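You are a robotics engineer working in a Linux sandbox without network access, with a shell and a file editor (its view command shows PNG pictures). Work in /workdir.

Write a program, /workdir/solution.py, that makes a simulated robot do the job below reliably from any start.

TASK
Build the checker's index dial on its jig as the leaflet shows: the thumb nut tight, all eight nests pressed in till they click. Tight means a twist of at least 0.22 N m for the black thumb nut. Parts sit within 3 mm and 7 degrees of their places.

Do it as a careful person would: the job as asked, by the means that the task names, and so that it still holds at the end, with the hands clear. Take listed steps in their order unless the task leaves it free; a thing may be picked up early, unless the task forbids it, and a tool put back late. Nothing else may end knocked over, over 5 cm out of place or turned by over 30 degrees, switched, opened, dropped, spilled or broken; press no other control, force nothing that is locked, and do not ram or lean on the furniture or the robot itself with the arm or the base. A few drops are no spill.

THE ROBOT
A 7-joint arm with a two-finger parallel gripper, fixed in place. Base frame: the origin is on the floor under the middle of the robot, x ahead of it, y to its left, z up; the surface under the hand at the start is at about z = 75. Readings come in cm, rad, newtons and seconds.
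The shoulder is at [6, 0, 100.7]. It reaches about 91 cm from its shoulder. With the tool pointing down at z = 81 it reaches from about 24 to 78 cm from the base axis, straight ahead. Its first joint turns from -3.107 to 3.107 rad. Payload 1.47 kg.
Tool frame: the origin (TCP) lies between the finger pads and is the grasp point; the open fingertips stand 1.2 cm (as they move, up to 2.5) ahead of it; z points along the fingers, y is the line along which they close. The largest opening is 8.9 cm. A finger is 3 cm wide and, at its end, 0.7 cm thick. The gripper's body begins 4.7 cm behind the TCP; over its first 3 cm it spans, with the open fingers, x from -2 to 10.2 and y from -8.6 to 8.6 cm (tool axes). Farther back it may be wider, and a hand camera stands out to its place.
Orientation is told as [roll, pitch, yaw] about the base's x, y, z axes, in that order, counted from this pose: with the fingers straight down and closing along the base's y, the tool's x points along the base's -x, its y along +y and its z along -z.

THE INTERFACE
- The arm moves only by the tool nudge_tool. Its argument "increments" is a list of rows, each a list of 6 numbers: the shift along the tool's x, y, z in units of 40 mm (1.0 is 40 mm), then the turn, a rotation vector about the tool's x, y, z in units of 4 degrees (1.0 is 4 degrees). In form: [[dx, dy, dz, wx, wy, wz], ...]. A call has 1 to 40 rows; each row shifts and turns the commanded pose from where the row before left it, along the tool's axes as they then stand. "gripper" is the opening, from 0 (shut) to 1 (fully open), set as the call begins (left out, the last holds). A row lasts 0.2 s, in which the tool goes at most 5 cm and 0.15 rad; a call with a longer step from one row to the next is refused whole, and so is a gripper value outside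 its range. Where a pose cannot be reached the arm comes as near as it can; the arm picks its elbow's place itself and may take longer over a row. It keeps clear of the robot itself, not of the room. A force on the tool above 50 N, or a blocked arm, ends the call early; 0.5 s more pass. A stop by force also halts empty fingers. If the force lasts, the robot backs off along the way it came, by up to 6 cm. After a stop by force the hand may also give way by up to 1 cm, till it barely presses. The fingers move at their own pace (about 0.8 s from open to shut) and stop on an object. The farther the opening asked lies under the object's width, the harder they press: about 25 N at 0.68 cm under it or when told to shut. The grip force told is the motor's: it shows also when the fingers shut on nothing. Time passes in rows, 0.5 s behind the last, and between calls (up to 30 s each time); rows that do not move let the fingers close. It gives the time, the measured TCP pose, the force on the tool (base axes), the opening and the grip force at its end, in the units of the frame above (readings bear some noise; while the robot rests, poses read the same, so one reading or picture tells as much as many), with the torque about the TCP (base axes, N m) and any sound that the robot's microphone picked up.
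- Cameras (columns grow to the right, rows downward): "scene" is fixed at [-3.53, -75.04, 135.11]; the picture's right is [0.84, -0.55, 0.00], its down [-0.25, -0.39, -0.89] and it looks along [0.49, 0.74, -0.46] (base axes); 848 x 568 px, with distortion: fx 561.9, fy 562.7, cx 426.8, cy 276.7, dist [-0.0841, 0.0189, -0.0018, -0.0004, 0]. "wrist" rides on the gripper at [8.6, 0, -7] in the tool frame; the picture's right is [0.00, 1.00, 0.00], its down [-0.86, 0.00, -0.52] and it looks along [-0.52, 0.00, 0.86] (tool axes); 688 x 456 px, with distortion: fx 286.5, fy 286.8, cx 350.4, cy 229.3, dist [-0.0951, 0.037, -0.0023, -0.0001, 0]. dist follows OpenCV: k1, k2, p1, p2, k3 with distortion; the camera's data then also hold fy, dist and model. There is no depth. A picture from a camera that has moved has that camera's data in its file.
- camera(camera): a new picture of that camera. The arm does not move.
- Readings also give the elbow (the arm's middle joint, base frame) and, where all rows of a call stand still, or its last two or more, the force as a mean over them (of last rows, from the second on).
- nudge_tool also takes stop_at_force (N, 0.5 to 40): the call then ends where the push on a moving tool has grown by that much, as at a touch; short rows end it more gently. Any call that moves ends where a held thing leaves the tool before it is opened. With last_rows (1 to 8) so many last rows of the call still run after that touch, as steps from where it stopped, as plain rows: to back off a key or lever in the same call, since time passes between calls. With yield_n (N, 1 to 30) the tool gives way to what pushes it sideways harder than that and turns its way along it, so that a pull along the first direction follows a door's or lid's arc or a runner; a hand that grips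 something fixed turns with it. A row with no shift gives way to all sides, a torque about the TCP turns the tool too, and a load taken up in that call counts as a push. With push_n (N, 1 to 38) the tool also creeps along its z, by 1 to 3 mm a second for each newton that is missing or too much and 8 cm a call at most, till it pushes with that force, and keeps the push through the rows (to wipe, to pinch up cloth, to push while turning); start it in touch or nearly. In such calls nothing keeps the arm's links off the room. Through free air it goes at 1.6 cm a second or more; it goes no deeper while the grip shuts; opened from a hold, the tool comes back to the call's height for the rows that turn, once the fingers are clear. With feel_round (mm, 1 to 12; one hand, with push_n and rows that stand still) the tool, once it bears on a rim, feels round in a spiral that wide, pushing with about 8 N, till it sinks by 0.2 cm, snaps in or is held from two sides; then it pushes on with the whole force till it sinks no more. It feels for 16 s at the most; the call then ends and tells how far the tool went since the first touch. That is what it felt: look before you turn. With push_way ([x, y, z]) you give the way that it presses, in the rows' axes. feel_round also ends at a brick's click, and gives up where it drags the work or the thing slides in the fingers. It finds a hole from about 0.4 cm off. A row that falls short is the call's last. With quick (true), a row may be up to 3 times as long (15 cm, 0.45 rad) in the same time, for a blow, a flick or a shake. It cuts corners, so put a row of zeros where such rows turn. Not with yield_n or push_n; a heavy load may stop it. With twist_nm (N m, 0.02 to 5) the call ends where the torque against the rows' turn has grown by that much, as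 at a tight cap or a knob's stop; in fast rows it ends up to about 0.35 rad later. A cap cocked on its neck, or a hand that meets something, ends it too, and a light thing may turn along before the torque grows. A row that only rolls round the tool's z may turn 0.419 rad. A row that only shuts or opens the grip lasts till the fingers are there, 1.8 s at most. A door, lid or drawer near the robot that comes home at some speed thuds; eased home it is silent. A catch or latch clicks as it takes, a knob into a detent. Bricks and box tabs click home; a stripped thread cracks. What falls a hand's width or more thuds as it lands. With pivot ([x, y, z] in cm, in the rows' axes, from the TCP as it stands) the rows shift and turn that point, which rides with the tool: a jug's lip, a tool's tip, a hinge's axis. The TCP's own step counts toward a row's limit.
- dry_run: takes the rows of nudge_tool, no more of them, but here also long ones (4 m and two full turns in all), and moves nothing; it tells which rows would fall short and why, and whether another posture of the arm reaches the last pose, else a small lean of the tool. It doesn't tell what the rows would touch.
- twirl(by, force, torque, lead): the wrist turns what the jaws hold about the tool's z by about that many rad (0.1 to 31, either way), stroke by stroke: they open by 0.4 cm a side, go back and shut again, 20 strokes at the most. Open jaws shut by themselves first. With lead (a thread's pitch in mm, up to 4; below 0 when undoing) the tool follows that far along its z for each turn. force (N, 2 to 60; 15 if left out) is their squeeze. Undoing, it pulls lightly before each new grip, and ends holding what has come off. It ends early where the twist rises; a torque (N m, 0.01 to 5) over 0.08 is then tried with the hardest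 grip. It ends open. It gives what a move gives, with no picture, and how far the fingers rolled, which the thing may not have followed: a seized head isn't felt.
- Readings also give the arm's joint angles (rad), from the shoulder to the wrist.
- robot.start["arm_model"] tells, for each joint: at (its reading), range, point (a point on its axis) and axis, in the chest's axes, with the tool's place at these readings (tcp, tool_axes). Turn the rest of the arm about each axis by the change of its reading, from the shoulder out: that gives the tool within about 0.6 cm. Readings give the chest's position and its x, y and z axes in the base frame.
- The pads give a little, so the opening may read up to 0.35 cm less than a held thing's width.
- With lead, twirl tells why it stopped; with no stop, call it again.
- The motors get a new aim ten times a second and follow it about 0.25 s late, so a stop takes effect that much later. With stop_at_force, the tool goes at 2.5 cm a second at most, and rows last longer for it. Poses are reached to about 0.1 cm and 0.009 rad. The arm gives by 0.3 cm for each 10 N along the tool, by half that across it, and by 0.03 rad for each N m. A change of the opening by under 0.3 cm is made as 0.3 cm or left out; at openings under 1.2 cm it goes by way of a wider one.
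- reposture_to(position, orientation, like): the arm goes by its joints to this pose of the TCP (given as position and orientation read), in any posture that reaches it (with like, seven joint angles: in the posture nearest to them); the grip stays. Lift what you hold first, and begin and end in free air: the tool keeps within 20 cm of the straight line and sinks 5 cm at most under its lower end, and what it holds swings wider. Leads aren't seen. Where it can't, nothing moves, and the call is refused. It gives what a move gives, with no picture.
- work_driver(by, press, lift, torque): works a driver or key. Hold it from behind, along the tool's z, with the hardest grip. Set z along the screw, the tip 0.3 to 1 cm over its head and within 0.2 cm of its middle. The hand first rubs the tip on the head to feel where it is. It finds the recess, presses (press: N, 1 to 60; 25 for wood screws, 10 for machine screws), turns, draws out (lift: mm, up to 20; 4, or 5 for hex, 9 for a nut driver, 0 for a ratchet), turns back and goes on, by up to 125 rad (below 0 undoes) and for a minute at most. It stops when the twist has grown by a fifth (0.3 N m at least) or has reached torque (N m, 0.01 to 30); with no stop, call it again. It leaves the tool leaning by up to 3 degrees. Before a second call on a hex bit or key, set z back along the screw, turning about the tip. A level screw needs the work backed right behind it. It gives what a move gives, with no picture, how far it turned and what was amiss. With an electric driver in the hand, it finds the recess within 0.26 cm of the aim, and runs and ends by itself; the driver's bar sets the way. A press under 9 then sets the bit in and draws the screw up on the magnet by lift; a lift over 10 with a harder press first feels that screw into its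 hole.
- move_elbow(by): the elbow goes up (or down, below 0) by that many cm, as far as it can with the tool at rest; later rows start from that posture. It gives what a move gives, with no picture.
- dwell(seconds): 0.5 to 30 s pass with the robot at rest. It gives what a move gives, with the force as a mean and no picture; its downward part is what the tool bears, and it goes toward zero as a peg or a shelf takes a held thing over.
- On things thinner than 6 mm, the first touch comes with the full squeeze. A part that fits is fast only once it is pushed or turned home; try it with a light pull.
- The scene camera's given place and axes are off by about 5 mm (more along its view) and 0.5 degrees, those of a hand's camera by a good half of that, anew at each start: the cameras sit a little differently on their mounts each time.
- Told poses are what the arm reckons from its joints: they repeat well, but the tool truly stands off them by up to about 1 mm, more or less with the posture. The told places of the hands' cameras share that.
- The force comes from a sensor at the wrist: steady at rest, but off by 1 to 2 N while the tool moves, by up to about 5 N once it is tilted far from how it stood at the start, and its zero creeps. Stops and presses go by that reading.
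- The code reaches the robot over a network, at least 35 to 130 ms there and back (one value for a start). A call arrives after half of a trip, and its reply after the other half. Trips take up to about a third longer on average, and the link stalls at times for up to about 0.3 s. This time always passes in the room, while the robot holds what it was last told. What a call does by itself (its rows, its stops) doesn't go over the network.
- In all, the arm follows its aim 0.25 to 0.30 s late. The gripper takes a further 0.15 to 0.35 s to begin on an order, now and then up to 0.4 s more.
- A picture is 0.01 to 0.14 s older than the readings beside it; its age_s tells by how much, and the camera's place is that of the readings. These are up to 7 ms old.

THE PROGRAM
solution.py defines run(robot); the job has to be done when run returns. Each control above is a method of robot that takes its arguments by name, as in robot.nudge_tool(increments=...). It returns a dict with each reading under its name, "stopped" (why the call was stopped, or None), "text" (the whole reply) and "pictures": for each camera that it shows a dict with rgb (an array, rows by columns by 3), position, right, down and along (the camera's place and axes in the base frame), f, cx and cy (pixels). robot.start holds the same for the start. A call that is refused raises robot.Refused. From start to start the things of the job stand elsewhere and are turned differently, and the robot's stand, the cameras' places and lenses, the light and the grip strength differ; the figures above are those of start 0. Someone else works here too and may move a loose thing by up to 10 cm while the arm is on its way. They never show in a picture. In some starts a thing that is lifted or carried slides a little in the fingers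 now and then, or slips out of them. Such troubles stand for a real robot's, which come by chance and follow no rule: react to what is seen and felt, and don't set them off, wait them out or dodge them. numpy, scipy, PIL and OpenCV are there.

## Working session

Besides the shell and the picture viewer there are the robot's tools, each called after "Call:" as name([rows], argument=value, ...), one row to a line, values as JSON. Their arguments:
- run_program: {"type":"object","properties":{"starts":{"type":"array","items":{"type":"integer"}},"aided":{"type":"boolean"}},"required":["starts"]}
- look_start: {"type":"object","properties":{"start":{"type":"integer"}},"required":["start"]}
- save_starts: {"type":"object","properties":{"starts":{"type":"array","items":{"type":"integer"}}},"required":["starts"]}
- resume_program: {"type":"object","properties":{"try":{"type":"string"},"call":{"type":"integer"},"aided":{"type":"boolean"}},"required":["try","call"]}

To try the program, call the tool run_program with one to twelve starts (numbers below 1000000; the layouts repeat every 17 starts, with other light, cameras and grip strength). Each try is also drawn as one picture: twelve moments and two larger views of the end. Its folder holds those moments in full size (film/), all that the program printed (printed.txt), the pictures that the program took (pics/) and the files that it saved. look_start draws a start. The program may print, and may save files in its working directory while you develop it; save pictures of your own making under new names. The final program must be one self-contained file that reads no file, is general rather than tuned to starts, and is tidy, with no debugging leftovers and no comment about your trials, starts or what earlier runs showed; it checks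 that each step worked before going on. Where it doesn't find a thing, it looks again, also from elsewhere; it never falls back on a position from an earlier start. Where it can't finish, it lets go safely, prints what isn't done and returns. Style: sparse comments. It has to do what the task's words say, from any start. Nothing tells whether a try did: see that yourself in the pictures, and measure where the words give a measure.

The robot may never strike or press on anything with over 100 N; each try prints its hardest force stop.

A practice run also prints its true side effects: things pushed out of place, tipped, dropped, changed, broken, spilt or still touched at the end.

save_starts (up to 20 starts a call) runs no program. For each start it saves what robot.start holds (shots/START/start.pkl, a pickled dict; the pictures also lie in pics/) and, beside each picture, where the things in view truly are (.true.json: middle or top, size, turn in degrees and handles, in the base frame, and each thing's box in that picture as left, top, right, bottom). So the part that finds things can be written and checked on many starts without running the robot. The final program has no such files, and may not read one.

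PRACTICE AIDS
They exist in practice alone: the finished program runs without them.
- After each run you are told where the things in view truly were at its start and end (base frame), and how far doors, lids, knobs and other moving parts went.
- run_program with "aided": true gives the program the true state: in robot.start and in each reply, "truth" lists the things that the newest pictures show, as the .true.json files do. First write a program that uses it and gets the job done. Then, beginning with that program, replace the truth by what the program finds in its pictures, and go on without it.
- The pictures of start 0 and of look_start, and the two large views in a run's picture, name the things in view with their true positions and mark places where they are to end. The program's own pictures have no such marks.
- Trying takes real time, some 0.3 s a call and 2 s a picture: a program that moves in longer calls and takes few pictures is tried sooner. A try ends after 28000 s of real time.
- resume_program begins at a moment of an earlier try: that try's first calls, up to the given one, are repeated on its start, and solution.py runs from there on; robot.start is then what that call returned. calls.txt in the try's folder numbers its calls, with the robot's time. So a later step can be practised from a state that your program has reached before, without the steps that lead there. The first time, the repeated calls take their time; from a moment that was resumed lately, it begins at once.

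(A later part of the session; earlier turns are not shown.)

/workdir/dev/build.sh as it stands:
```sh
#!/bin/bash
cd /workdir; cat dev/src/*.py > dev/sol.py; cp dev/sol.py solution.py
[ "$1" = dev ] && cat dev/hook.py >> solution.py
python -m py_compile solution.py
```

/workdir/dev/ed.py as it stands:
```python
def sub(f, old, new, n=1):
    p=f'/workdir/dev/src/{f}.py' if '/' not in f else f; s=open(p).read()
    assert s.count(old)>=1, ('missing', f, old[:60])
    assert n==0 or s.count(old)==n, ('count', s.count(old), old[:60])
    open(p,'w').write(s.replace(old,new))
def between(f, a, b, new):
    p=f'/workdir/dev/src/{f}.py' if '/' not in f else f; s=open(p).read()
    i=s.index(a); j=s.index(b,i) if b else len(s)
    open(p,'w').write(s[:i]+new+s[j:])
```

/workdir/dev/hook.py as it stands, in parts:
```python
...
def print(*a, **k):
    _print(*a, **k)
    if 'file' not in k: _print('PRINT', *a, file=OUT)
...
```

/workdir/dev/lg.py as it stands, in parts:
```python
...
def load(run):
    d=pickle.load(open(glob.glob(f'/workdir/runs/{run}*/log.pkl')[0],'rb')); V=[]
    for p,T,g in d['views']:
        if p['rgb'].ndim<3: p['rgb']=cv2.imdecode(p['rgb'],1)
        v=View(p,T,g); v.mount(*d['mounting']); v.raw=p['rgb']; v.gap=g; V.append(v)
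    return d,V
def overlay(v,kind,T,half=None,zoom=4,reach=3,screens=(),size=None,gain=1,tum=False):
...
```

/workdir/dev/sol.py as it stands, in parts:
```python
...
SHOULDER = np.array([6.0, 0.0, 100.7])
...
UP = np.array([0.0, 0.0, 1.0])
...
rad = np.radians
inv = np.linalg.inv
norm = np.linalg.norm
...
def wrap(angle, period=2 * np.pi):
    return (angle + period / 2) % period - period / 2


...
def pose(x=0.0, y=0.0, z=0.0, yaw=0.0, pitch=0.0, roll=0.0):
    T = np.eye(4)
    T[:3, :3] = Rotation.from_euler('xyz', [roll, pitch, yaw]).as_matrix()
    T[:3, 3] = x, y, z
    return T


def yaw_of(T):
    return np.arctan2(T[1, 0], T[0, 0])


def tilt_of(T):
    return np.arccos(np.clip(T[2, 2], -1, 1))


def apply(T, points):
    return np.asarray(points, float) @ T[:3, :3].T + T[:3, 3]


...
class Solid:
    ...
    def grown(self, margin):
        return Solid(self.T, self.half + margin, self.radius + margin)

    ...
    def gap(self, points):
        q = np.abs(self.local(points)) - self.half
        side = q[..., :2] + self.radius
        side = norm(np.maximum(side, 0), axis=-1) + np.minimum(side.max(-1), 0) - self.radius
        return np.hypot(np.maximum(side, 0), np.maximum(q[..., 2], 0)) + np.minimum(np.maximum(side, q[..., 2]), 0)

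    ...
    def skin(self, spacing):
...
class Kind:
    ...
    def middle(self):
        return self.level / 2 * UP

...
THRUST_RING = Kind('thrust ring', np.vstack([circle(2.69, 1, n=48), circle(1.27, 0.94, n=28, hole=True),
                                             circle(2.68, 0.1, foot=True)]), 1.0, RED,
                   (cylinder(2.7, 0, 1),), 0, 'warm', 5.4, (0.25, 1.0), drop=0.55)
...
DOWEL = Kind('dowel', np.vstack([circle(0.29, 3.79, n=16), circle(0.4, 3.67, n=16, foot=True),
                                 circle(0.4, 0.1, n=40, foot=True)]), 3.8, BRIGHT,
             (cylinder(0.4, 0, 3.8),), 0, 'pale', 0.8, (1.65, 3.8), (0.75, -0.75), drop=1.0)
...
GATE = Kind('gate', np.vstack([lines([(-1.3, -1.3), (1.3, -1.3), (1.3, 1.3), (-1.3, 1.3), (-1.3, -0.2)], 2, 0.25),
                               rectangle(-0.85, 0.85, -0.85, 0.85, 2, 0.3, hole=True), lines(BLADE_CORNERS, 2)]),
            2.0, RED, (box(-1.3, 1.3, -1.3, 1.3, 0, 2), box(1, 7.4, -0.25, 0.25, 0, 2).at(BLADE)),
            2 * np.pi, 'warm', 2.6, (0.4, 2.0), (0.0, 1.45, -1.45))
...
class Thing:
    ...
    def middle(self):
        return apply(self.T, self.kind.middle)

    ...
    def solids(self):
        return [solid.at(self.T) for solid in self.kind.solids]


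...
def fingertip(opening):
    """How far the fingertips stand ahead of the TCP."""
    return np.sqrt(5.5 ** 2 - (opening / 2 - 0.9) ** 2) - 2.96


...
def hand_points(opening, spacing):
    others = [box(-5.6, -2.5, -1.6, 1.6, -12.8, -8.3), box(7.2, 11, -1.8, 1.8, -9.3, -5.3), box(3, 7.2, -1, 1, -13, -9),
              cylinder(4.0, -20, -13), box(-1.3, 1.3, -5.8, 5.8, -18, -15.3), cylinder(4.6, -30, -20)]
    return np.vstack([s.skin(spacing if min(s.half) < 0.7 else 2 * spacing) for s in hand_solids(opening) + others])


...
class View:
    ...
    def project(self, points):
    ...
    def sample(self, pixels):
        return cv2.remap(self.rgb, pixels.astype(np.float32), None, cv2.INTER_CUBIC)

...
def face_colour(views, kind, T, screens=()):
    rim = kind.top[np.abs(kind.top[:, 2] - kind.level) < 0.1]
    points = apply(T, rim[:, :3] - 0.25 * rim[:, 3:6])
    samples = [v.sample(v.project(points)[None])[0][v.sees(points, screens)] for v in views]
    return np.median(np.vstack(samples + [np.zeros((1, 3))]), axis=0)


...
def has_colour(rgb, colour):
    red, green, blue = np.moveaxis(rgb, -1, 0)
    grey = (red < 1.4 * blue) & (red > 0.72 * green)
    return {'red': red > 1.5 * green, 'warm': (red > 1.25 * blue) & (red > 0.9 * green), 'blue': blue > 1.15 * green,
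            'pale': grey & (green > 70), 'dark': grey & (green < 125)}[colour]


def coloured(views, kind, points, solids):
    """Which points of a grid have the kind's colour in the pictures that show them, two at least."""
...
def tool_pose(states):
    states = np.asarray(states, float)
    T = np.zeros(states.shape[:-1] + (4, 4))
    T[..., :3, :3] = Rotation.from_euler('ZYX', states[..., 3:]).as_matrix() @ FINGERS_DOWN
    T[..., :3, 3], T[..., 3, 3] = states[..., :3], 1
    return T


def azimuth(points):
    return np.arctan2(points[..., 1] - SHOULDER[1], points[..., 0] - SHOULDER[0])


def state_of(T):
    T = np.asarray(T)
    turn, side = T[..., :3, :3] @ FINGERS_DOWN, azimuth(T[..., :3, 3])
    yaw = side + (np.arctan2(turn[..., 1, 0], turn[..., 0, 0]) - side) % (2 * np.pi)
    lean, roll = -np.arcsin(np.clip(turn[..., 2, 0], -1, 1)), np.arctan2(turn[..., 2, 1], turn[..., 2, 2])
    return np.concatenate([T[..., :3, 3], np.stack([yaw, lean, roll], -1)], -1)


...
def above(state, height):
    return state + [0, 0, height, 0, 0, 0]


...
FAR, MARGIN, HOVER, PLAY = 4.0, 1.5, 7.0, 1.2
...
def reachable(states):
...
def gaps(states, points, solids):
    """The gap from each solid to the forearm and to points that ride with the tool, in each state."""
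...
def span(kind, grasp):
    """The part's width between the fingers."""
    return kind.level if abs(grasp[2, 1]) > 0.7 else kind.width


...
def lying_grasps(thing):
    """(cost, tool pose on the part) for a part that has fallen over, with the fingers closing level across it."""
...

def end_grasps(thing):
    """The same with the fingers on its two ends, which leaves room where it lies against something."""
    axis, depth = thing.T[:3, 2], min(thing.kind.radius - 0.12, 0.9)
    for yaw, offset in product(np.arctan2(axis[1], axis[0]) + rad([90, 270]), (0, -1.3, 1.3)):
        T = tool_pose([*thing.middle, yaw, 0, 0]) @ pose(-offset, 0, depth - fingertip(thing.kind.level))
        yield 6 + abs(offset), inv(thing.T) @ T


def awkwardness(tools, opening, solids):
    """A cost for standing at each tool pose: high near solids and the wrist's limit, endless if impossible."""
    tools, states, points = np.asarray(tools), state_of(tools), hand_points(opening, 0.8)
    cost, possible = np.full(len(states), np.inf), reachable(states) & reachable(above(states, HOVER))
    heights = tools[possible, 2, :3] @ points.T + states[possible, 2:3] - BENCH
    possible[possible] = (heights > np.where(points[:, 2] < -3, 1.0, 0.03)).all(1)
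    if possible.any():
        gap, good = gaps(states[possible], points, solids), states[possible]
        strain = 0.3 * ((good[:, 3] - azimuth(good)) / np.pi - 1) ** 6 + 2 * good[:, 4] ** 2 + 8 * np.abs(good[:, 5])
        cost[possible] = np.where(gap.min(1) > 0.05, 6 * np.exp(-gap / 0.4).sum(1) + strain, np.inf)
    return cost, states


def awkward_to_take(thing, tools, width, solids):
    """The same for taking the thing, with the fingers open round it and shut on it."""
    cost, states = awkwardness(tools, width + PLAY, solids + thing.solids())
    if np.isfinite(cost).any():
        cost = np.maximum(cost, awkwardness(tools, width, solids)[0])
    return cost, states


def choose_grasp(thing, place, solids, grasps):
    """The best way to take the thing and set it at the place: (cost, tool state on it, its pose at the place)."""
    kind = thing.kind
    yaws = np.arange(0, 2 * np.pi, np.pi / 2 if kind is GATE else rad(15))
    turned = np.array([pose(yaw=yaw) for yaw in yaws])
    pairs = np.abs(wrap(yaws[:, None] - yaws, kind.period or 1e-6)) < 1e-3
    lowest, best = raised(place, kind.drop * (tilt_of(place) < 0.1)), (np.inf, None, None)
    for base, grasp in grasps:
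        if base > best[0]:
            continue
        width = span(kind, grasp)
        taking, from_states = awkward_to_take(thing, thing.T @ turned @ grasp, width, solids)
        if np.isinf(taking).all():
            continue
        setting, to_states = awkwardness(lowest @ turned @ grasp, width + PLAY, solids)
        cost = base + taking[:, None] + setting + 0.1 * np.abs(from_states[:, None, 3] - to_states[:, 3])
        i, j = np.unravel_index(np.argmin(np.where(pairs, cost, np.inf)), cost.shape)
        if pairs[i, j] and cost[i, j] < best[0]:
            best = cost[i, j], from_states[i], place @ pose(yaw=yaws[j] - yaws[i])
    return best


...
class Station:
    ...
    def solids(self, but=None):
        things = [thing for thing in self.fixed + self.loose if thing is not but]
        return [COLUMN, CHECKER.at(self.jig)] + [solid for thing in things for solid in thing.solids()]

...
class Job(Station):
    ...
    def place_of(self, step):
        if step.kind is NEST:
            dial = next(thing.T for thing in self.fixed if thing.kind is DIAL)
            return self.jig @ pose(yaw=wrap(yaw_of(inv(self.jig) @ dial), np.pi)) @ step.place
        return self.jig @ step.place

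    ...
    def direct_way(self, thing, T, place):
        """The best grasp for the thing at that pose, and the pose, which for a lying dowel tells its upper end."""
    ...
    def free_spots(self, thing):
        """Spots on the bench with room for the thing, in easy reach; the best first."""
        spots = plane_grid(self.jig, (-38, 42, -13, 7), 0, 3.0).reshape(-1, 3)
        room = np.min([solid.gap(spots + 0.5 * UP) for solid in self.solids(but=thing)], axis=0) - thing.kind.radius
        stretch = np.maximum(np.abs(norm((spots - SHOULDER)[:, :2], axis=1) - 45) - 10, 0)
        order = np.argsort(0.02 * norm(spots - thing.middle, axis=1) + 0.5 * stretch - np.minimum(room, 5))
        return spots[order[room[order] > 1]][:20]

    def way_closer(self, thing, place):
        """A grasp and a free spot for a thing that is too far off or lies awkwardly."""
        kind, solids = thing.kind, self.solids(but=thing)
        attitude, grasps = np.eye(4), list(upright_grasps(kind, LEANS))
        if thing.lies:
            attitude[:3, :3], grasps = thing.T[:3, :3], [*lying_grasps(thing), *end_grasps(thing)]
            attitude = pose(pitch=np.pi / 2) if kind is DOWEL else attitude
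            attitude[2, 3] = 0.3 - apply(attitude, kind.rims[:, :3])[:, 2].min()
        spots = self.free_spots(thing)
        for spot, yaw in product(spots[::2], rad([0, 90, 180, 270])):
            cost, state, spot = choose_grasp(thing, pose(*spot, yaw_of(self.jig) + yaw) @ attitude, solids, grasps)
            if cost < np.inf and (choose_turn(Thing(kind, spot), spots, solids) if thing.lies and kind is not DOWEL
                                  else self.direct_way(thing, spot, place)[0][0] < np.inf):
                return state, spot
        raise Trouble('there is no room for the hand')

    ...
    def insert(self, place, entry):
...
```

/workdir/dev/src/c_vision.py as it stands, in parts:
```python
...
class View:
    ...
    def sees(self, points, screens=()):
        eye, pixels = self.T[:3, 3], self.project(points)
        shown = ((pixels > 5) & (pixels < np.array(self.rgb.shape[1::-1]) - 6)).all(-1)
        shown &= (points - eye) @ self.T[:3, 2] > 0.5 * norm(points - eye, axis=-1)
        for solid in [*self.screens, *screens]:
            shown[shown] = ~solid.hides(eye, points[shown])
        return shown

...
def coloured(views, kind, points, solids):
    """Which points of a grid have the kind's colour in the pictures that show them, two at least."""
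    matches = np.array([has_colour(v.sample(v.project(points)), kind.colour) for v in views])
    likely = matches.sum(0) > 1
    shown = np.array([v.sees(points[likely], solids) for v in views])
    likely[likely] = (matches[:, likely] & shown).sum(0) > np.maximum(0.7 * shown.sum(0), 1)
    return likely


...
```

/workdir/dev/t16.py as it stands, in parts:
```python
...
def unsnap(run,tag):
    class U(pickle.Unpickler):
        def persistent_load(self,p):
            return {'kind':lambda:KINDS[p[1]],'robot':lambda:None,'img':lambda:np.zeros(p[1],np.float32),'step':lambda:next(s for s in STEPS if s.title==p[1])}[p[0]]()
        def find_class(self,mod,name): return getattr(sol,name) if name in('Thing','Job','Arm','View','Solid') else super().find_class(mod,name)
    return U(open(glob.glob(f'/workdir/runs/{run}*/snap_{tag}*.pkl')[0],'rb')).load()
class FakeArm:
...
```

```bash
cd /workdir; dev/build.sh dev; grep -n INSPECT runs/031*/trace.txt | sed 's/array//g; s/  */ /g' | cut -c1-230; cat dev/t36.py
```

```text
runs/031_start17/trace.txt:25: INSPECT #31 thrust ring 0.72 (([ 2.81, -9.6 , 0.5 ]), 0, False) ('bronze thrust ring', ([0. , 0.02, 0. ]), 0)
runs/031_start17/trace.txt:48: INSPECT #49 hub 0.75 (([ -1.76, -11.22, 1.2 ]), 0, False) ('dial hub', ([0.03, 0.05, 0. ]), 0)
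runs/031_start17/trace.txt:71: INSPECT #71 dowel 0.55 (([4.36, 6.45, 0.39]), 90, True) ('steel dowel', ([0.05, 0.04, 0.01]), 90)
runs/031_start17/trace.txt:77: INSPECT #88 dowel 0.55 (([4.38, 6.46, 0.39]), 90, True) ('steel dowel', ([0.05, 0.06, 0.01]), 90)
runs/031_start17/trace.txt:83: INSPECT #105 dowel 0.57 (([4.35, 6.46, 0.4 ]), 90, True) ('steel dowel', ([0.04, 0.04, 0. ]), 90)
runs/031_start17/trace.txt:89: INSPECT #123 dowel 0.52 (([4.4 , 6.47, 0.45]), 89, True) ('steel dowel', ([ 0.03, 0.08, -0.05]), 90)
runs/031_start17/trace.txt:95: INSPECT #139 dowel 0.52 (([4.34, 6.48, 0.59]), 84, True) ('steel dowel', ([ 0.02, 0.03, -0.19]), 90)
runs/031_start17/trace.txt:96: INSPECT #142 dowel 0.54 (([4.36, 6.48, 0.41]), 90, True) ('steel dowel', ([ 0.03, 0.05, -0.01]), 90)
runs/031_start17/trace.txt:102: INSPECT #160 dowel 0.55 (([4.27, 6.45, 0.37]), 89, True) ('steel dowel', ([ 0.05, -0.05, 0.03]), 90)
runs/031_start17/trace.txt:103: INSPECT #163 dowel 0.56 (([4.41, 6.47, 0.43]), 89, True) ('steel dowel', ([ 0.03, 0.09, -0.03]), 90)
runs/031_start17/trace.txt:104: INSPECT #166 dowel 0.24 (([-26.63, -9.56, 1.2 ]), 87, True) ('index dial', ([ 1.61, -2.62, -0.1 ]), 0)
runs/031_start17/trace.txt:105: INSPECT #169 dowel 0.27 (([-26.79, -9.26, 1.85]), 69, True) ('index dial', ([ 1.31, -2.78, -0.75]), 0)
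runs/031_start17/trace.txt:106: INSPECT #172 dowel 0.00 (([-22.42, -16.73, 0.61]), 84, True) ('index dial', ([8.77, 1.6 , 0.49]), 0)
runs/031_start17/trace.txt:112: INSPECT #189 dowel 0.55 (([4.39, 6.45, 0.42]), 90, True) ('steel dowel', ([ 0.05, 0.07, -0.02]), 90)
runs/031_start17/trace.txt:113: INSPECT #192 dowel 0.27 (([-25.42, -10.79, 1.96]), 65, True) ('index dial', ([ 2.84, -1.41, -0.86]), 0)
runs/031_start17/trace.txt:114: INSPECT #195 dowel 0.00 (([27.32, 23.56, 0.65]), 82, True) ('yellow reject gate', ([ -4.79, -15.62, 0.35]), 0)
runs/031_start17/trace.txt:115: INSPECT #198 dowel 0.00 None None
runs/031_start20/trace.txt:16: INSPECT #23 thrust ring 0.65 (([-0.5 , -6.04, 1.34]), 19, True) ('bronze thrust ring', ([-0.07, -0.04, 0.06]), 20)
runs/031_start20/trace.txt:24: INSPECT #34 thrust ring 0.65 (([-0.52, -6.03, 1.31]), 19, True) ('bronze thrust ring', ([-0.08, -0.06, 0.09]), 20)
runs/031_start20/trace.txt:32: INSPECT #54 thrust ring 0.63 (([-0.52, -6.02, 1.31]), 19, True) ('bronze thrust ring', ([-0.09, -0.06, 0.09]), 20)
runs/031_start20/trace.txt:40: INSPECT #74 thrust ring 0.69 (([-0.52, -6.04, 1.3 ]), 19, True) ('bronze thrust ring', ([-0.07, -0.06, 0.1 ]), 20)
runs/031_start20/trace.txt:48: INSPECT #84 thrust ring 0.69 (([-0.51, -6.02, 1.29]), 19, True) ('bronze thrust ring', ([-0.09, -0.05, 0.11]), 20)
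runs/031_start20/trace.txt:56: INSPECT #96 thrust ring 0.65 (([-0.51, -6.02, 1.31]), 19, True) ('bronze thrust ring', ([-0.09, -0.05, 0.09]), 20)
runs/031_start20/trace.txt:64: INSPECT #117 thrust ring 0.69 (([-0.52, -6.04, 1.33]), 19, True) ('bronze thrust ring', ([-0.07, -0.06, 0.07]), 20)
runs/031_start27/trace.txt:17: INSPECT #23 thrust ring 0.68 (([ 2.64, -5.96, 1.45]), 19, True) ('bronze thrust ring', ([-0.09, -0.06, -0.05]), 20)
runs/031_start27/trace.txt:25: INSPECT #45 thrust ring 0.68 (([ 2.66, -5.98, 1.38]), 19, True) ('bronze thrust ring', ([-0.07, -0.04, 0.02]), 20)
runs/031_start27/trace.txt:33: INSPECT #55 thrust ring 0.66 (([ 2.67, -6.01, 1.41]), 19, True) ('bronze thrust ring', ([-0.04, -0.03, -0.01]), 20)
runs/031_start27/trace.txt:41: INSPECT #67 thrust ring 0.65 (([ 2.64, -5.98, 1.45]), 21, True) ('bronze thrust ring', ([-0.08, -0.07, -0.05]), 20)
runs/031_start27/trace.txt:49: INSPECT #78 thrust ring 0.68 (([ 2.68, -5.99, 1.44]), 19, True) ('bronze thrust ring', ([-0.06, -0.03, -0.04]), 20)
runs/031_start27/trace.txt:57: INSPECT #89 thrust ring 0.68 (([ 2.67, -6. , 1.42]), 19, True) ('bronze thrust ring', ([-0.05, -0.04, -0.02]), 20)
runs/031_start27/trace.txt:65: INSPECT #109 thrust ring 0.68 (([ 2.63, -5.99, 1.41]), 20, True) ('bronze thrust ring', ([-0.06, -0.08, -0.01]), 20)
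runs/031_start29/trace.txt:15: INSPECT #23 thrust ring 0.00 (([ -7.01, -14.13, 0.5 ]), 0, False) ('bronze thrust ring', ([0.06, 0.09, 0. ]), 0)
runs/031_start29/trace.txt:16: INSPECT #35 thrust ring 0.00 (([ -6.99, -14.14, 0.5 ]), 0, False) ('bronze thrust ring', ([0.05, 0.12, 0. ]), 0)
runs/031_start29/trace.txt:30: INSPECT #49 thrust ring 0.75 (([-4.27, -8.99, 0.5 ]), 0, False) ('bronze thrust ring', ([-0.02, 0.11, 0. ]), 0)
runs/031_start29/trace.txt:54: INSPECT #76 hub 0.72 (([-7.99, 2.27, 1.89]), 15, True) ('dial hub', ([0.05, 0.12, 0.01]), 15)
runs/031_start29/trace.txt:72: INSPECT #97 dowel 0.38 (([1.53, 3.32, 1.6 ]), 87, True) ('steel dowel', ([-0.12, 0.01, 0. ]), 90)
runs/031_start29/trace.txt:78: INSPECT #100 dowel 0.51 (([ 3.05, -13.16, 0.43]), 89, True) ('steel dowel', ([-0.04, 0.23, -0.03]), 90)
runs/031_start32/trace.txt:17: INSPECT #22 thrust ring 0.00 (([-9.4, 1.4, 0.5]), 0, False) ('bronze thrust ring', ([-0.01, -0.09, 0. ]), 0)
runs/031_start32/trace.txt:18: INSPECT #35 thrust ring 0.00 (([-25.3 , -14.57, 3.34]), 75, True) ('index dial', ([ 6.12, 4.05, -2.24]), 0)
runs/031_start32/trace.txt:19: INSPECT #38 thrust ring 0.00 (([-23.81, -7.32, 1.72]), 2, True) ('index dial', ([-0.05, -0.01, -0.62]), 0)
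runs/031_start32/trace.txt:20: INSPECT #41 thrust ring 0.77 (([-9.38, 1.41, 0.5 ]), 0, False) ('bronze thrust ring', ([-0.03, -0.08, 0. ]), 0)
runs/031_start32/trace.txt:21: INSPECT #44 thrust ring 0.00 (([-24.23, -14.04, 3.2 ]), 60, True) ('index dial', ([ 5. , 4.44, -2.1 ]), 0)
runs/031_start32/trace.txt:45: INSPECT #60 hub 0.00 (([42.21, 13.06, 3.45]), 61, True) ('yellow reject gate', ([-1.64, 0.67, -2.45]), 0)
runs/031_start32/trace.txt:46: INSPECT #73 hub 0.57 (([-17. , -15.35, 2.86]), 90, True) ('dial hub', ([ 0.01, -0.03, -0.06]), 90)
runs/031_start32/trace.txt:52: INSPECT #76 hub 0.76 (([ -7.27, -12.81, 1.2 ]), 0, False) ('dial hub', ([ 0.03, -0.04, 0. ]), 0)
runs/031_start32/trace.txt:74: INSPECT #100 dowel 0.41 (([ 0.22, -1.47, 5.65]), 89, True) ('steel dowel', ([ 0.01, -0.05, 0.15]), 90)
runs/031_start32/trace.txt:80: INSPECT #117 dowel 0.45 (([ 0.27, -1.49, 5.78]), 87, True) ('steel dowel', ([ 0. , -0. , 0.02]), 90)
runs/031_start32/trace.txt:86: INSPECT #120 dowel 0.57 (([ 3.01, -13.08, 0.42]), 89, True) ('steel dowel', ([-0.04, 0.12, -0.02]), 90)
runs/031_start33/trace.txt:16: INSPECT #25 thrust ring 0.00 (([ -2.92, -10.83, 0.5 ]), 0, False) ('bronze thrust ring', ([ 0.05, -0.01, 0. ]), 0)
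runs/031_start33/trace.txt:17: INSPECT #38 thrust ring 0.00 (([ -2.94, -10.79, 0.5 ]), 0, False) ('bronze thrust ring', ([ 0.01, -0.03, 0. ]), 0)
runs/031_start33/trace.txt:41: INSPECT #65 hub 0.78 (([-5.72, 0.59, 2.4 ]), 0, False) ('dial hub', ([ 0.04, -0.02, 0. ]), 0)
runs/031_start33/trace.txt:64: INSPECT #88 dowel 0.39 (([19.36, 2.58, 0.56]), 84, True) ('steel dowel', ([-0.1 , -0.35, -0.16]), 90)
runs/031_start33/trace.txt:70: INSPECT #91 dowel 0.59 (([ 11.84, -10.13, 0.41]), 89, True) ('steel dowel', ([ 0.12, 0.05, -0.01]), 90)
# offline stray harness: first stage only
from t16 import *
import os,re,sol
def events(run):
    d,V=load(run); D=glob.glob(f'/workdir/runs/{run}*')[0]
    snaps=sorted((int(re.search(r'_(\d+)\.pkl',f)[1]),f[5]!='r',f[5:-4]) for f in os.listdir(D) if f.startswith('snap_') and f[5]!='t')
    tr=open(D+'/trace.txt').read(); ins=[int(x) for x in re.findall(r'INSPECT #(\d+)',tr)]; first=int(re.search(r'survey (\d+)',tr)[1])
    rs=[s for s in snaps if s[2][0]=='r']
    for t,_,tag in rs:
        nxt=[s for s in snaps if s[2][0]!='r' and s[0]>t+60]
        if not nxt: continue
        a=unsnap(run,tag); j=unsnap(run,nxt[0][2])
        if not a.astray or len(a.left)!=len(j.left): continue
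        lo=a.arm.view.n+1; hi=min([i for i in ins if i>lo]+[j.arm.view.n+1])
        kind=j.left[0].kind; j.loose=[t for t in j.loose if not t.stray and (t.kind is not kind or kind in (DOWEL,NEST))]; j.strays=[]
        known=[t.middle for t in j.fixed+j.loose if t.kind is kind]
        nm={'dowel':'steel dowel','dial':'index dial'}.get(kind.name,kind.name)
        tt={tuple(np.round(t['centre'])):t for k in range(lo,hi) for t in d['truth'][k] or [] if nm in t['name'] and 'tray' not in t['name'] and all(norm(t['centre']-m)>.8 for m in known)}
        yield tag,j,kind,V[lo:hi],V[:first],list(tt.values())
if __name__=='__main__':
  for run in sys.argv[1:]:
    last=None
    for tag,j,kind,views,early,tt in events(run):
        if not tt or (last is not None and norm(np.array(tt[0]['centre'])-last)<1 and 'ALL' not in os.environ): continue
        last=np.array(tt[0]['centre']); t0=time.time(); solids=j.solids(); j.first_views=early
        hits=j.suspects(kind,views,[])
        print(run,tag,kind.name,len(views),[(apply(inv(j.jig),t['centre']).round(1).tolist(),t['tilt']) for t in tt],f'{time.time()-t0:.0f}s',len(hits))
        for m,T in hits[:4]:
            c=apply(T,kind.middle); e=min(norm(c-t['centre']) for t in tt)
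            old=agreement(nearest_views(early,c+UP,solids),kind,T,solids)
            print('     ','TRUE ' if e<1+kind.radius/2 else 'false',f'{m:.2f} old {old:.2f}',apply(inv(j.jig),c).round(1),round(np.degrees(tilt_of(T))),flush=True)
```

```bash
cd /workdir/dev; cat > t37.py <<'E'
from t16 import *
ims=[]
for run,n,uvz in (('031_start29',23,(-7.01,-14.13)),('031_start32',22,(-9.4,1.4)),('031_start33',25,(-2.92,-10.83)),('031_start17',31,(2.81,-9.6))):
    d,V=load(run); T=d['jig']@pose(*uvz); kind=THRUST_RING; views=V[n:n+3]
    body=Thing(kind,T).solids()
    face=np.vstack([s.grown(-0.2).skin(0.4) for s in body])+0.15*UP
    face=face[np.min([s.gap(face+0.3*UP) for s in body],axis=0)>0]
    print(run,len(face),coloured(views,kind,face[None],[]).mean(),[has_colour(v.sample(v.project(face[None])),'warm').mean().round(2) for v in views],[face_colour([v],kind,T).round() for v in views])
    ims+=[overlay(v,kind,T,size=240) for v in views]
cv2.imwrite('o.png',np.vstack([np.hstack([cv2.resize(i,(240,240)) for i in ims[k:k+6]]) for k in (0,6)]))
E
python t37.py
```

```text
031_start29 196 0.12244897959183673 [np.float64(0.84), np.float64(0.18), np.float64(0.85)] [array([140., 102.,  45.]), array([251., 254., 226.]), array([223., 176.,  87.])]
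031_start32 196 0.23469387755102042 [np.float64(0.84), np.float64(0.84), np.float64(0.34)] [array([221., 154.,  60.]), array([198., 137.,  51.]), array([255., 251., 208.])]
031_start33 196 0.29591836734693877 [np.float64(0.84), np.float64(0.85), np.float64(0.37)] [array([254., 192.,  86.]), array([161., 114.,  45.]), array([255., 255., 220.])]
031_start17 196 0.8367346938775511 [np.float64(0.84), np.float64(0.85), np.float64(0.87)] [array([233., 175.,  74.]), array([171., 124.,  52.]), array([112.,  80.,  33.])]
```

View /workdir/dev/o.png

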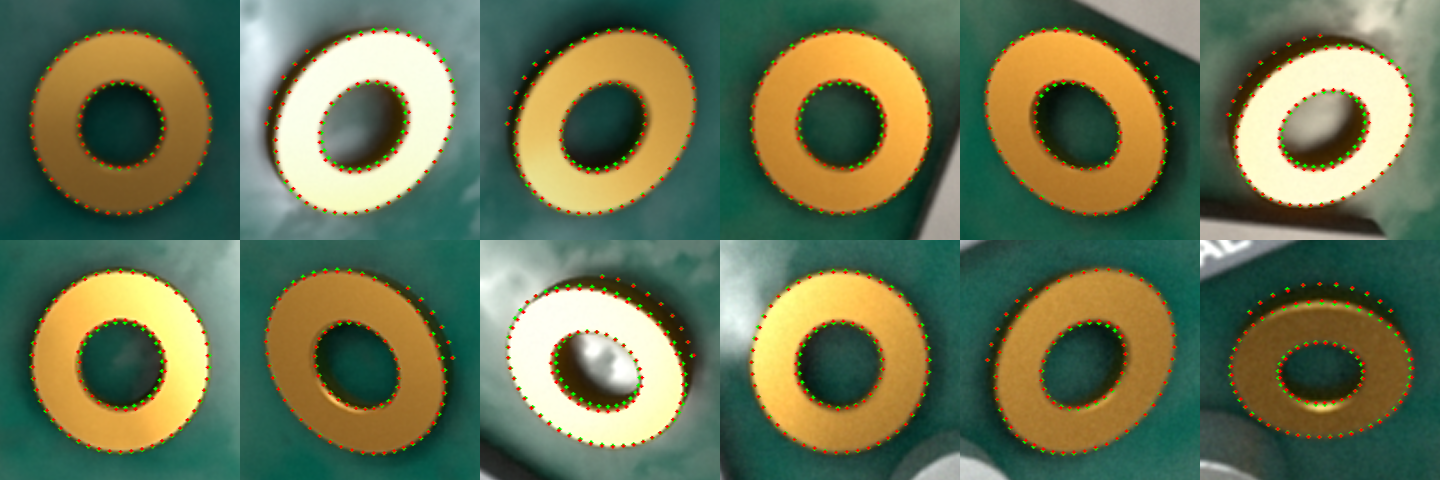

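```bash
cd /workdir/dev; cat ed.py; python - <<'E'
from ed import *
sub('c_vision.py','''    """Which points of a grid have the kind's colour in the pictures that show them, two at least."""
    matches = np.array([has_colour(v.sample(v.project(points)), kind.colour) for v in views])
    likely = matches.sum(0) > 1
    shown = np.array([v.sees(points[likely], solids) for v in views])
''','''    """Which points of a grid have the kind's colour in the pictures that show them without glare, two at least."""
    samples = np.array([v.sample(v.project(points)) for v in views])
    matches = has_colour(samples, kind.colour)
    likely = matches.sum(0) > 1
    shown = np.array([v.sees(points[likely], solids) for v in views]) & (matches | (samples[..., 1] < 220))[:, likely]
''')
E
./build.sh dev 2>/dev/null || (cd ..; dev/build.sh dev); python t37.py | cut -c1-60
```

```text
def sub(f, old, new, n=1):
    p=f'/workdir/dev/src/{f}.py' if '/' not in f else f; s=open(p).read()
    assert s.count(old)>=1, ('missing', f, old[:60])
    assert n==0 or s.count(old)==n, ('count', s.count(old), old[:60])
    open(p,'w').write(s.replace(old,new))
def between(f, a, b, new):
    p=f'/workdir/dev/src/{f}.py' if '/' not in f else f; s=open(p).read()
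    i=s.index(a); j=s.index(b,i) if b else len(s)
    open(p,'w').write(s[:i]+new+s[j:])
031_start29 196 0.12244897959183673 [np.float64(0.84), np.fl
031_start32 196 0.23469387755102042 [np.float64(0.84), np.fl
031_start33 196 0.29591836734693877 [np.float64(0.84), np.fl
031_start17 196 0.8367346938775511 [np.float64(0.84), np.floTraceback (most recent call last):
  File "<stdin>", line 2, in <module>
  File "/workdir/dev/ed.py", line 2, in sub
    p=f'/workdir/dev/src/{f}.py' if '/' not in f else f; s=open(p).read()
                                                           ~~~~^^^
FileNotFoundError: [Errno 2] No such file or directory: '/workdir/dev/src/c_vision.py.py'
```

```bash
cd /workdir/dev; cat > t38.py <<'E'
from t16 import *
for run,tag in (('031_start27','t0_209'),('031_start20','t0_212'),('031_start17','t2_782'),('031_start32','t2_1001')):
    j=unsnap(run,tag); j.arm=FakeArm(j.arm); place=j.place_of(j.left[0])
    t=next(t for t in j.loose if t.stray); t0=time.time()
    print(run,tag,t.kind.name,apply(inv(j.jig)@t.T,[[0,0,0],[0,0,t.kind.level]]).round(1).tolist(),'base',t.middle,'dist',norm(t.middle[:2]-SHOULDER[:2]),'leaflet',(inv(j.jig)@j.fixed[1].T)[:2,3],'az-jig',np.degrees(azimuth(t.middle)-yaw_of(j.jig)))
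    f=lambda s:(apply(inv(j.jig),s[:3]).round(2),np.degrees([s[3]-azimuth(s),s[4],s[5]]).round(),(inv(tool_pose(s))@np.r_[t.middle,1])[:3].round(2))
    (c,s,tg),T=j.direct_way(t,t.T,place)
    print('  direct',c,s is not None and f(s))
    if c==np.inf:
        try: s,spot=j.way_closer(t,place); print('  closer',f(s),apply(inv(j.jig),spot[:3,3]),np.degrees(tilt_of(spot)))
        except Trouble: print('  FAIL')
    print('   ',time.time()-t0)
E
python t38.py; ls ../runs/031_start17/pics | head -3; ls ../runs/031_start17/pics | wc -l
```

```text
031_start27 t0_209 thrust ring [[2.6, -5.8, 1.0], [2.7, -6.1, 1.9]] base [ 38.888 -13.636  76.453] dist 35.602524014380954 leaflet [-15.   13.2] az-jig 67.41154472806569
  direct inf False
  FAIL
    0.08226799964904785
031_start20 t0_212 thrust ring [[-0.5, -5.9, 0.9], [-0.5, -6.2, 1.8]] base [38.772 14.543 76.34 ] dist 35.85374692672965 leaflet [-13.   11.8] az-jig 113.94264540282336
  direct inf False
  FAIL
    0.08395266532897949
031_start17 t2_782 dowel [[6.2, 6.7, 0.4], [2.5, 6.2, 0.4]] base [46.252  4.658 75.388] dist 40.52053290356014 leaflet [-12.8  10.8] az-jig 96.51548378601076
  direct inf False
  FAIL
    6.655850410461426
031_start32 t2_1001 dowel [[-1.2, -2.7, 5.6], [1.6, -0.2, 5.7]] base [38.588 43.952 80.653] dist 54.71497573438331 leaflet [-13.6  13.2] az-jig 98.45671072296756
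  direct inf False
  FAIL
    16.018159866333008
000_scene.json
000_scene.png
000_wrist.json
404
```

```bash
cd /workdir/dev; python - <<'E'
from ed import *
sub('c_vision','''    """Which points of a grid have the kind's colour in the pictures that show them, two at least."""
    matches = np.array([has_colour(v.sample(v.project(points)), kind.colour) for v in views])
    likely = matches.sum(0) > 1
    shown = np.array([v.sees(points[likely], solids) for v in views])
''','''    """Which points of a grid have the kind's colour in the pictures that show them without glare, two at least."""
    samples = np.array([v.sample(v.project(points)) for v in views])
    matches = has_colour(samples, kind.colour)
    likely = matches.sum(0) > 1
    shown = np.array([v.sees(points[likely], solids) for v in views]) & (matches | (samples[..., 1] < 220))[:, likely]
''')
E
./build.sh dev; python t37.py | cut -c1-60
python - <<'E'
import sys; sys.path.insert(0,'/workdir/dev')
from t16 import *
ims=[]
for run,n in (('031_start17',71),('031_start27',23)):
    d,V=load(run)
    ims.append(np.hstack([v.raw[...,::-1] for v in V[n:n+3]]))
cv2.imwrite('/workdir/dev/o.png',np.vstack(ims))
E
```

```text
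031_start29 196 0.8112244897959183 [np.float64(0.84), np.flo
031_start32 196 0.8367346938775511 [np.float64(0.84), np.flo
031_start33 196 0.8367346938775511 [np.float64(0.84), np.flo
031_start17 196 0.8367346938775511 [np.float64(0.84), np.flo
```

View /workdir/dev/o.png

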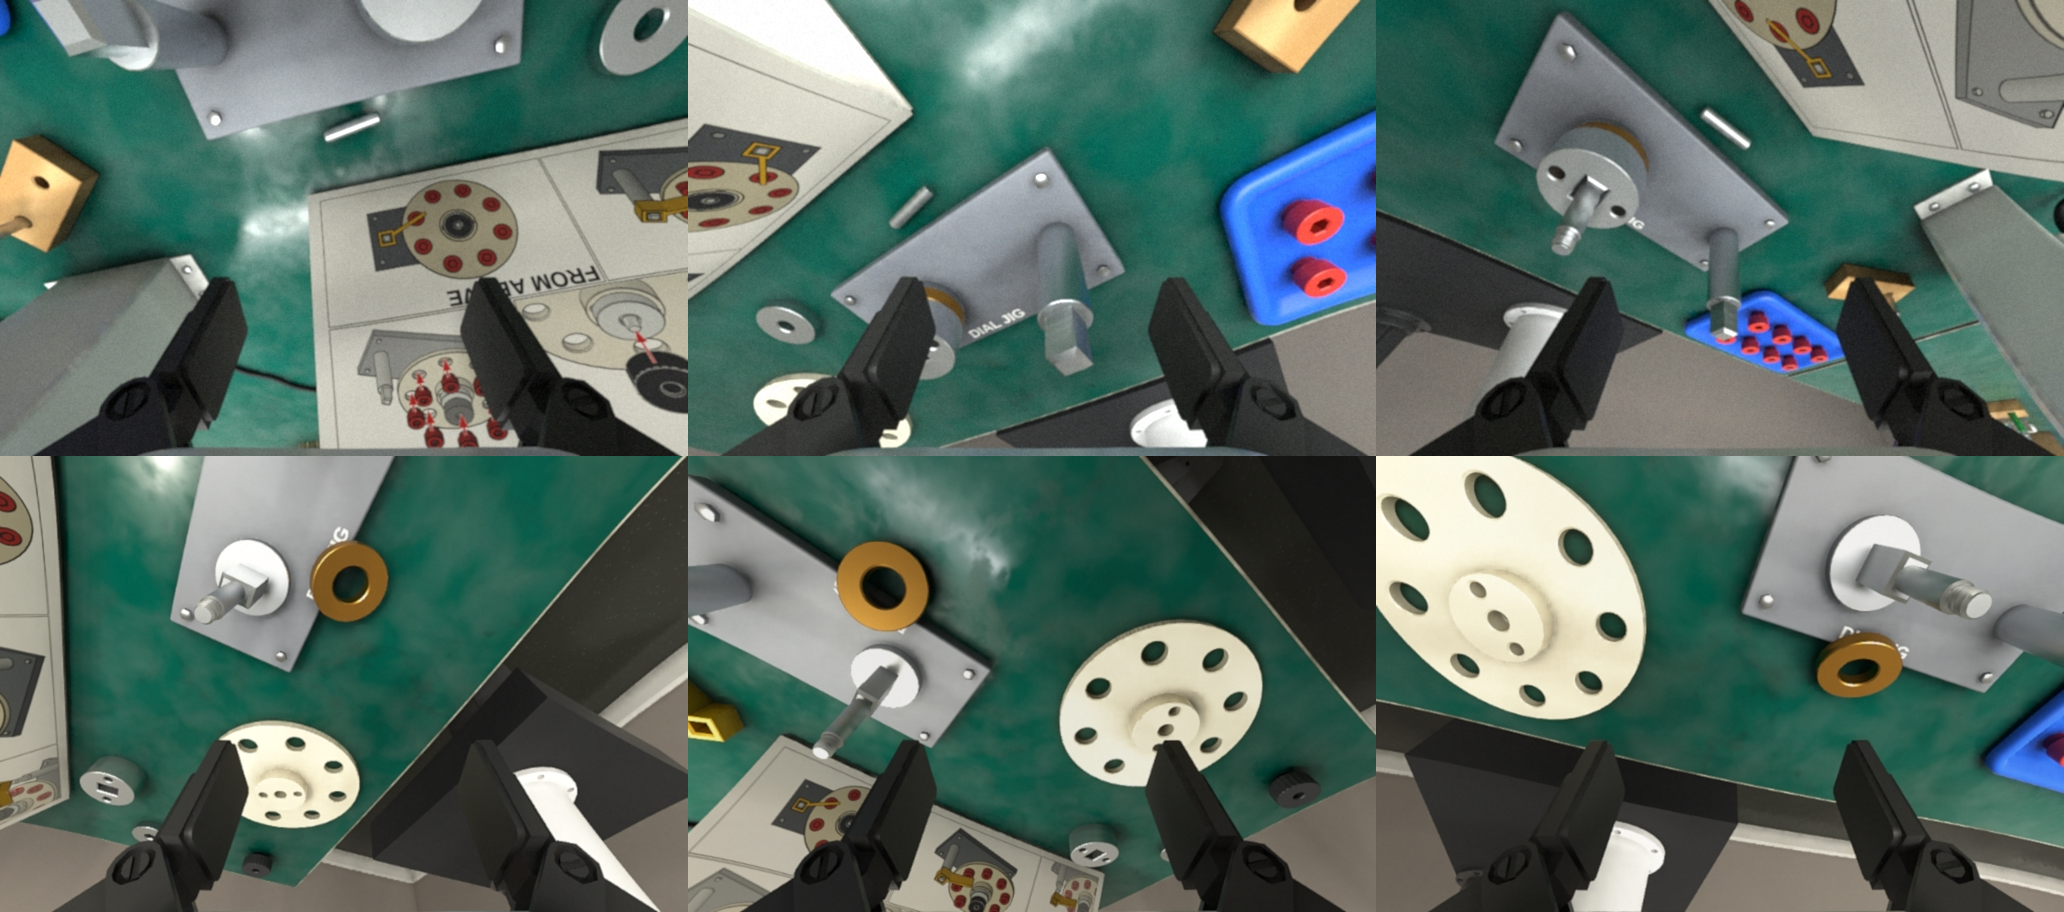

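```bash
cd /workdir/dev; cp -r src src_ctx7; cat t28.py; python - <<'E'
from ed import *
between('e_planning','def end_grasps(thing):','def awkwardness(','')
sub('e_planning','''def choose_grasp(thing, place, solids, grasps):''','''def odd_grasps(thing, solids, random):
    """The best of many random grasps for a part in a tight spot: shallow, off-centre, askew or on its two ends."""
    kind, ways = thing.kind, []
    low = 0.3 + kind.band[0] * (kind is not DOWEL or not thing.lies)
    for ends in [False] * 16 + [True] * 4 * thing.lies:
        height, spin, lean, skew, offset, aside, depth = random.uniform(
            (low, 0, 0, -0.35, -1.3, -0.45, 0.15), (kind.level - 0.3, 2 * np.pi, 2 * np.pi, 0.35, 1.3, 0.45, 1), (2000, 7)).T
        width, zero = kind.level if ends else kind.width, 0 * height
        skew *= kind is DOWEL
        spin -= wrap(spin, np.pi if ends else np.pi / 2) * (ends or kind is GATE)
        grasps = tool_pose(np.c_[zero, zero, zero if ends else height, spin, lean, zero])
        grasps = grasps @ tool_pose(np.c_[zero, zero, zero, skew, zero, zero]) @ tool_pose(np.zeros(6))
        grasps[:, :3, 3] += (grasps[:, :3, :3] @ np.c_[offset, aside, depth - fingertip(width)][..., None])[..., 0]
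        grasps = pose(*kind.middle, roll=np.pi / 2) @ grasps if ends else grasps
        hold = np.minimum(depth, 1.5 - np.abs(offset) - width / 2 * np.abs(skew))
        base = 20 - 8 * hold + 4 * np.abs(aside) + 8 * np.abs(skew) + 3 * ends
        cost = np.where(hold > 0.15, base + awkward_to_take(thing, thing.T @ grasps, width, solids)[0], np.inf)
        ways += [(cost[i], base[i], grasps[i]) for i in np.flatnonzero(np.isfinite(cost))]
    return [way[1:] for way in sorted(ways, key=lambda way: way[0])[:20]]


def choose_grasp(thing, place, solids, grasps):''')
sub('g_job',"[*lying_grasps(thing), *end_grasps(thing)]","[]")
sub('g_job','''        spots = self.free_spots(thing)
        for spot, yaw''','''        spots, grasps = self.free_spots(thing), grasps + odd_grasps(thing, solids, self.random)
        for spot, yaw''')
E
./build.sh dev; python t38.py
```

```text
from t16 import *
rng=np.random.default_rng(1)
j=unsnap('024_start17','2_'); j.arm=FakeArm(j.arm); place=j.place_of(j.left[0])
print([(t.kind.name[:5],apply(inv(j.jig),t.middle).round(1)[:2]) for t in j.loose+j.fixed if t.kind is not NEST])
n=0
for k in range(60):
    t=Thing(DOWEL,j.jig@pose(rng.uniform(-20,30),rng.uniform(-12,10),0.4,rng.uniform(0,6.3),np.pi/2),True)
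    t.T[2,3]=grounded(t.middle,j.solids())[2]+.4
    if min(s.gap(apply(t.T,[[0,0,0],[0,0,1.9],[0,0,3.8]])).min() for s in j.solids())<.39 or t.T[2,3]>77: continue
    n+=1
    (c,s,tg),T=j.direct_way(t,t.T,place)
    if c==np.inf:
        try: r=j.way_closer(t,place); print('closer',end=' ')
        except Trouble as e: print('\nFAIL',apply(inv(j.jig)@t.T,[[0,0,0],[0,0,3.8]]).round(1).tolist(), min(awkwardness([t.T@g],2,j.solids())[0][0] for b,g in lying_grasps(t)))
    else: print('direct',end=' ')
031_start27 t0_209 thrust ring [[2.6, -5.8, 1.0], [2.7, -6.1, 1.9]] base [ 38.888 -13.636  76.453] dist 35.602524014380954 leaflet [-15.   13.2] az-jig 67.41154472806569
  direct inf FalseTraceback (most recent call last):
  File "/workdir/dev/t38.py", line 10, in <module>
    try: s,spot=j.way_closer(t,place); print('  closer',f(s),apply(inv(j.jig),spot[:3,3]),np.degrees(tilt_of(spot)))
                ~~~~~~~~~~~~^^^^^^^^^
  File "/workdir/dev/sol.py", line 1355, in way_closer
    spots, grasps = self.free_spots(thing), grasps + odd_grasps(thing, solids, self.random)
                                                     ~~~~~~~~~~^^^^^^^^^^^^^^^^^^^^^^^^^^^^
  File "/workdir/dev/sol.py", line 896, in odd_grasps
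    for ends in [False] * 16 + [True] * 4 * thing.lies:
                               ~~~~~~~~~~~^~~~~~~~~~~~
TypeError: can't multiply sequence by non-int of type 'numpy.bool'
```

```bash
cd /workdir/dev; python - <<'E'
from ed import *
between('e_planning','def odd_grasps(','def choose_grasp(','''def random_grasp(thing, by_ends, random):
    """(cost, tool pose on the part) for a grasp that may be shallow, off-centre or, on a dowel, askew."""
    kind = thing.kind
    spin, lean = random.uniform(0, 2 * np.pi, 2)
    offset, aside, depth = random.uniform((-1.3, -0.45, 0.2), (1.3, 0.45, 1.0))
    skew = random.uniform(-0.35, 0.35) * (kind is DOWEL)
    if by_ends:
        width, centre = kind.level, pose(*kind.middle, roll=random.choice(rad([-90, 90])))
    else:
        height = random.uniform(0.3 if thing.lies and kind is DOWEL else kind.band[0] + 0.3, kind.level - 0.3)
        width, centre = kind.width, pose(z=height, yaw=spin - wrap(spin, np.pi / 2) * (kind is GATE))
    hold = min(depth, 1.5 - abs(offset) - width / 2 * abs(skew))
    cost = 20 - 8 * hold + 4 * abs(aside) + 8 * abs(skew) + 3 * by_ends if hold > 0.15 else np.inf
    return cost, centre @ pose(pitch=lean) @ pose(yaw=skew) @ pose(offset, aside, depth - fingertip(width))


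def odd_grasps(thing, solids, random):
    """The best of many random grasps, for a part in a tight spot."""
    ways = []
    for by_ends in [False] * 16 + [thing.lies] * 4:
        bases, grasps = zip(*[random_grasp(thing, by_ends, random) for _ in range(2000)])
        costs, _ = awkward_to_take(thing, thing.T @ grasps, span(thing.kind, grasps[0]), solids)
        ways += zip(costs + bases, bases, grasps)
    return [(base, grasp) for cost, base, grasp in sorted(ways, key=lambda way: way[0])[:20] if cost < np.inf]


''')
E
./build.sh dev; python t38.py
```

```text
031_start27 t0_209 thrust ring [[2.6, -5.8, 1.0], [2.7, -6.1, 1.9]] base [ 38.888 -13.636  76.453] dist 35.602524014380954 leaflet [-15.   13.2] az-jig 67.41154472806569
  direct inf False
  closer (array([ 2.71, -6.44,  3.26]), array([204., -14.,  -1.]), array([ 0.9 , -0.04,  1.64])) [ 13. -13.   0.] 0.0
    6.031238794326782
031_start20 t0_212 thrust ring [[-0.5, -5.9, 0.9], [-0.5, -6.2, 1.8]] base [38.772 14.543 76.34 ] dist 35.85374692672965 leaflet [-13.   11.8] az-jig 113.94264540282336
  direct inf False
  closer (array([-0.47, -7.34,  3.3 ]), array([337.,  -4.,  -0.]), array([-1.16, -0.  ,  2.05])) [31.  5.  0.] 8.537736462515939e-07
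    5.598295211791992
031_start17 t2_782 dowel [[6.2, 6.7, 0.4], [2.5, 6.2, 0.4]] base [46.252  4.658 75.388] dist 40.52053290356014 leaflet [-12.8  10.8] az-jig 96.51548378601076
  direct inf False
  FAIL
    3.7646751403808594
031_start32 t2_1001 dowel [[-1.2, -2.7, 5.6], [1.6, -0.2, 5.7]] base [38.588 43.952 80.653] dist 54.71497573438331 leaflet [-13.6  13.2] az-jig 98.45671072296756
  direct inf False
  closer (array([ 0.75, -2.27,  7.91]), array([215.,  -1.,   1.]), array([0.99, 0.12, 2.24])) [  1.    -13.      0.692] 89.99999999999999
    13.018146514892578
```

```bash
cd /workdir/dev; cat > t39.py <<'E'
from t16 import *
j=unsnap('031_start17','t2_782'); t=next(t for t in j.loose if t.stray); solids=j.solids(but=t)
names=['col','chk']+[f'{x.kind.name}{k}' for x in j.fixed+j.loose if x is not t for k,_ in enumerate(x.solids())]
rng=np.random.default_rng(0)
for ends in (False,True):
    b,g=zip(*[random_grasp(t,ends,rng) for _ in range(20000)]); g=np.array(g); w=span(DOWEL,g[0])
    S=state_of(t.T@g); ok=reachable(S)&reachable(above(S,7))&np.isfinite(b); P=hand_points(w+PLAY,.8)
    h=((t.T@g)[:,2,:3]@P.T+S[:,2:3]-75).min(1); ok&=h>0.03
    G=gaps(S[ok],P,solids+t.solids()); o=np.argsort(-G.min(1))[:8]
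    print(ok.sum())
    for i in o: print(np.degrees([S[ok][i,3]-azimuth(S[ok][i]),*S[ok][i,4:]]).round(),[((names+['self'])[k],round(G[i,k],2)) for k in np.argsort(G[i])[:4]])
E
python t39.py | sed 's/np.float64//g'
```

```text
1
[266.  -6.  -1.] [('jig0', (-0.47)), ('self', (0.22)), ('hub0', (1.31)), ('thrust ring0', (1.92))]
106
[343.  -0.   0.] [('jig0', (-0.25)), ('self', (0.42)), ('jig7', (0.61)), ('leaflet0', (1.92))]
[19.  0.  0.] [('jig0', (-0.28)), ('hub0', (-0.14)), ('jig8', (0.18)), ('self', (0.53))]
[173.   0.  -0.] [('leaflet0', (-0.28)), ('self', (0.18)), ('jig0', (0.79)), ('leaflet2', (1.47))]
[17.  2.  1.] [('jig0', (-0.29)), ('hub0', (0.44)), ('self', (0.51)), ('jig8', (0.66))]
[344.   0.   0.] [('jig0', (-0.3)), ('self', (0.54)), ('jig7', (0.97)), ('leaflet0', (2.11))]
[341.   2.  -1.] [('jig0', (-0.32)), ('self', (0.31)), ('jig7', (0.78)), ('leaflet0', (1.95))]
[16. -2. -0.] [('jig0', (-0.33)), ('hub0', (-0.2)), ('self', (0.34)), ('thrust ring0', (0.8))]
[341.  -2.   1.] [('jig0', (-0.33)), ('jig7', (0.39)), ('self', (0.41)), ('leaflet0', (1.84))]
```

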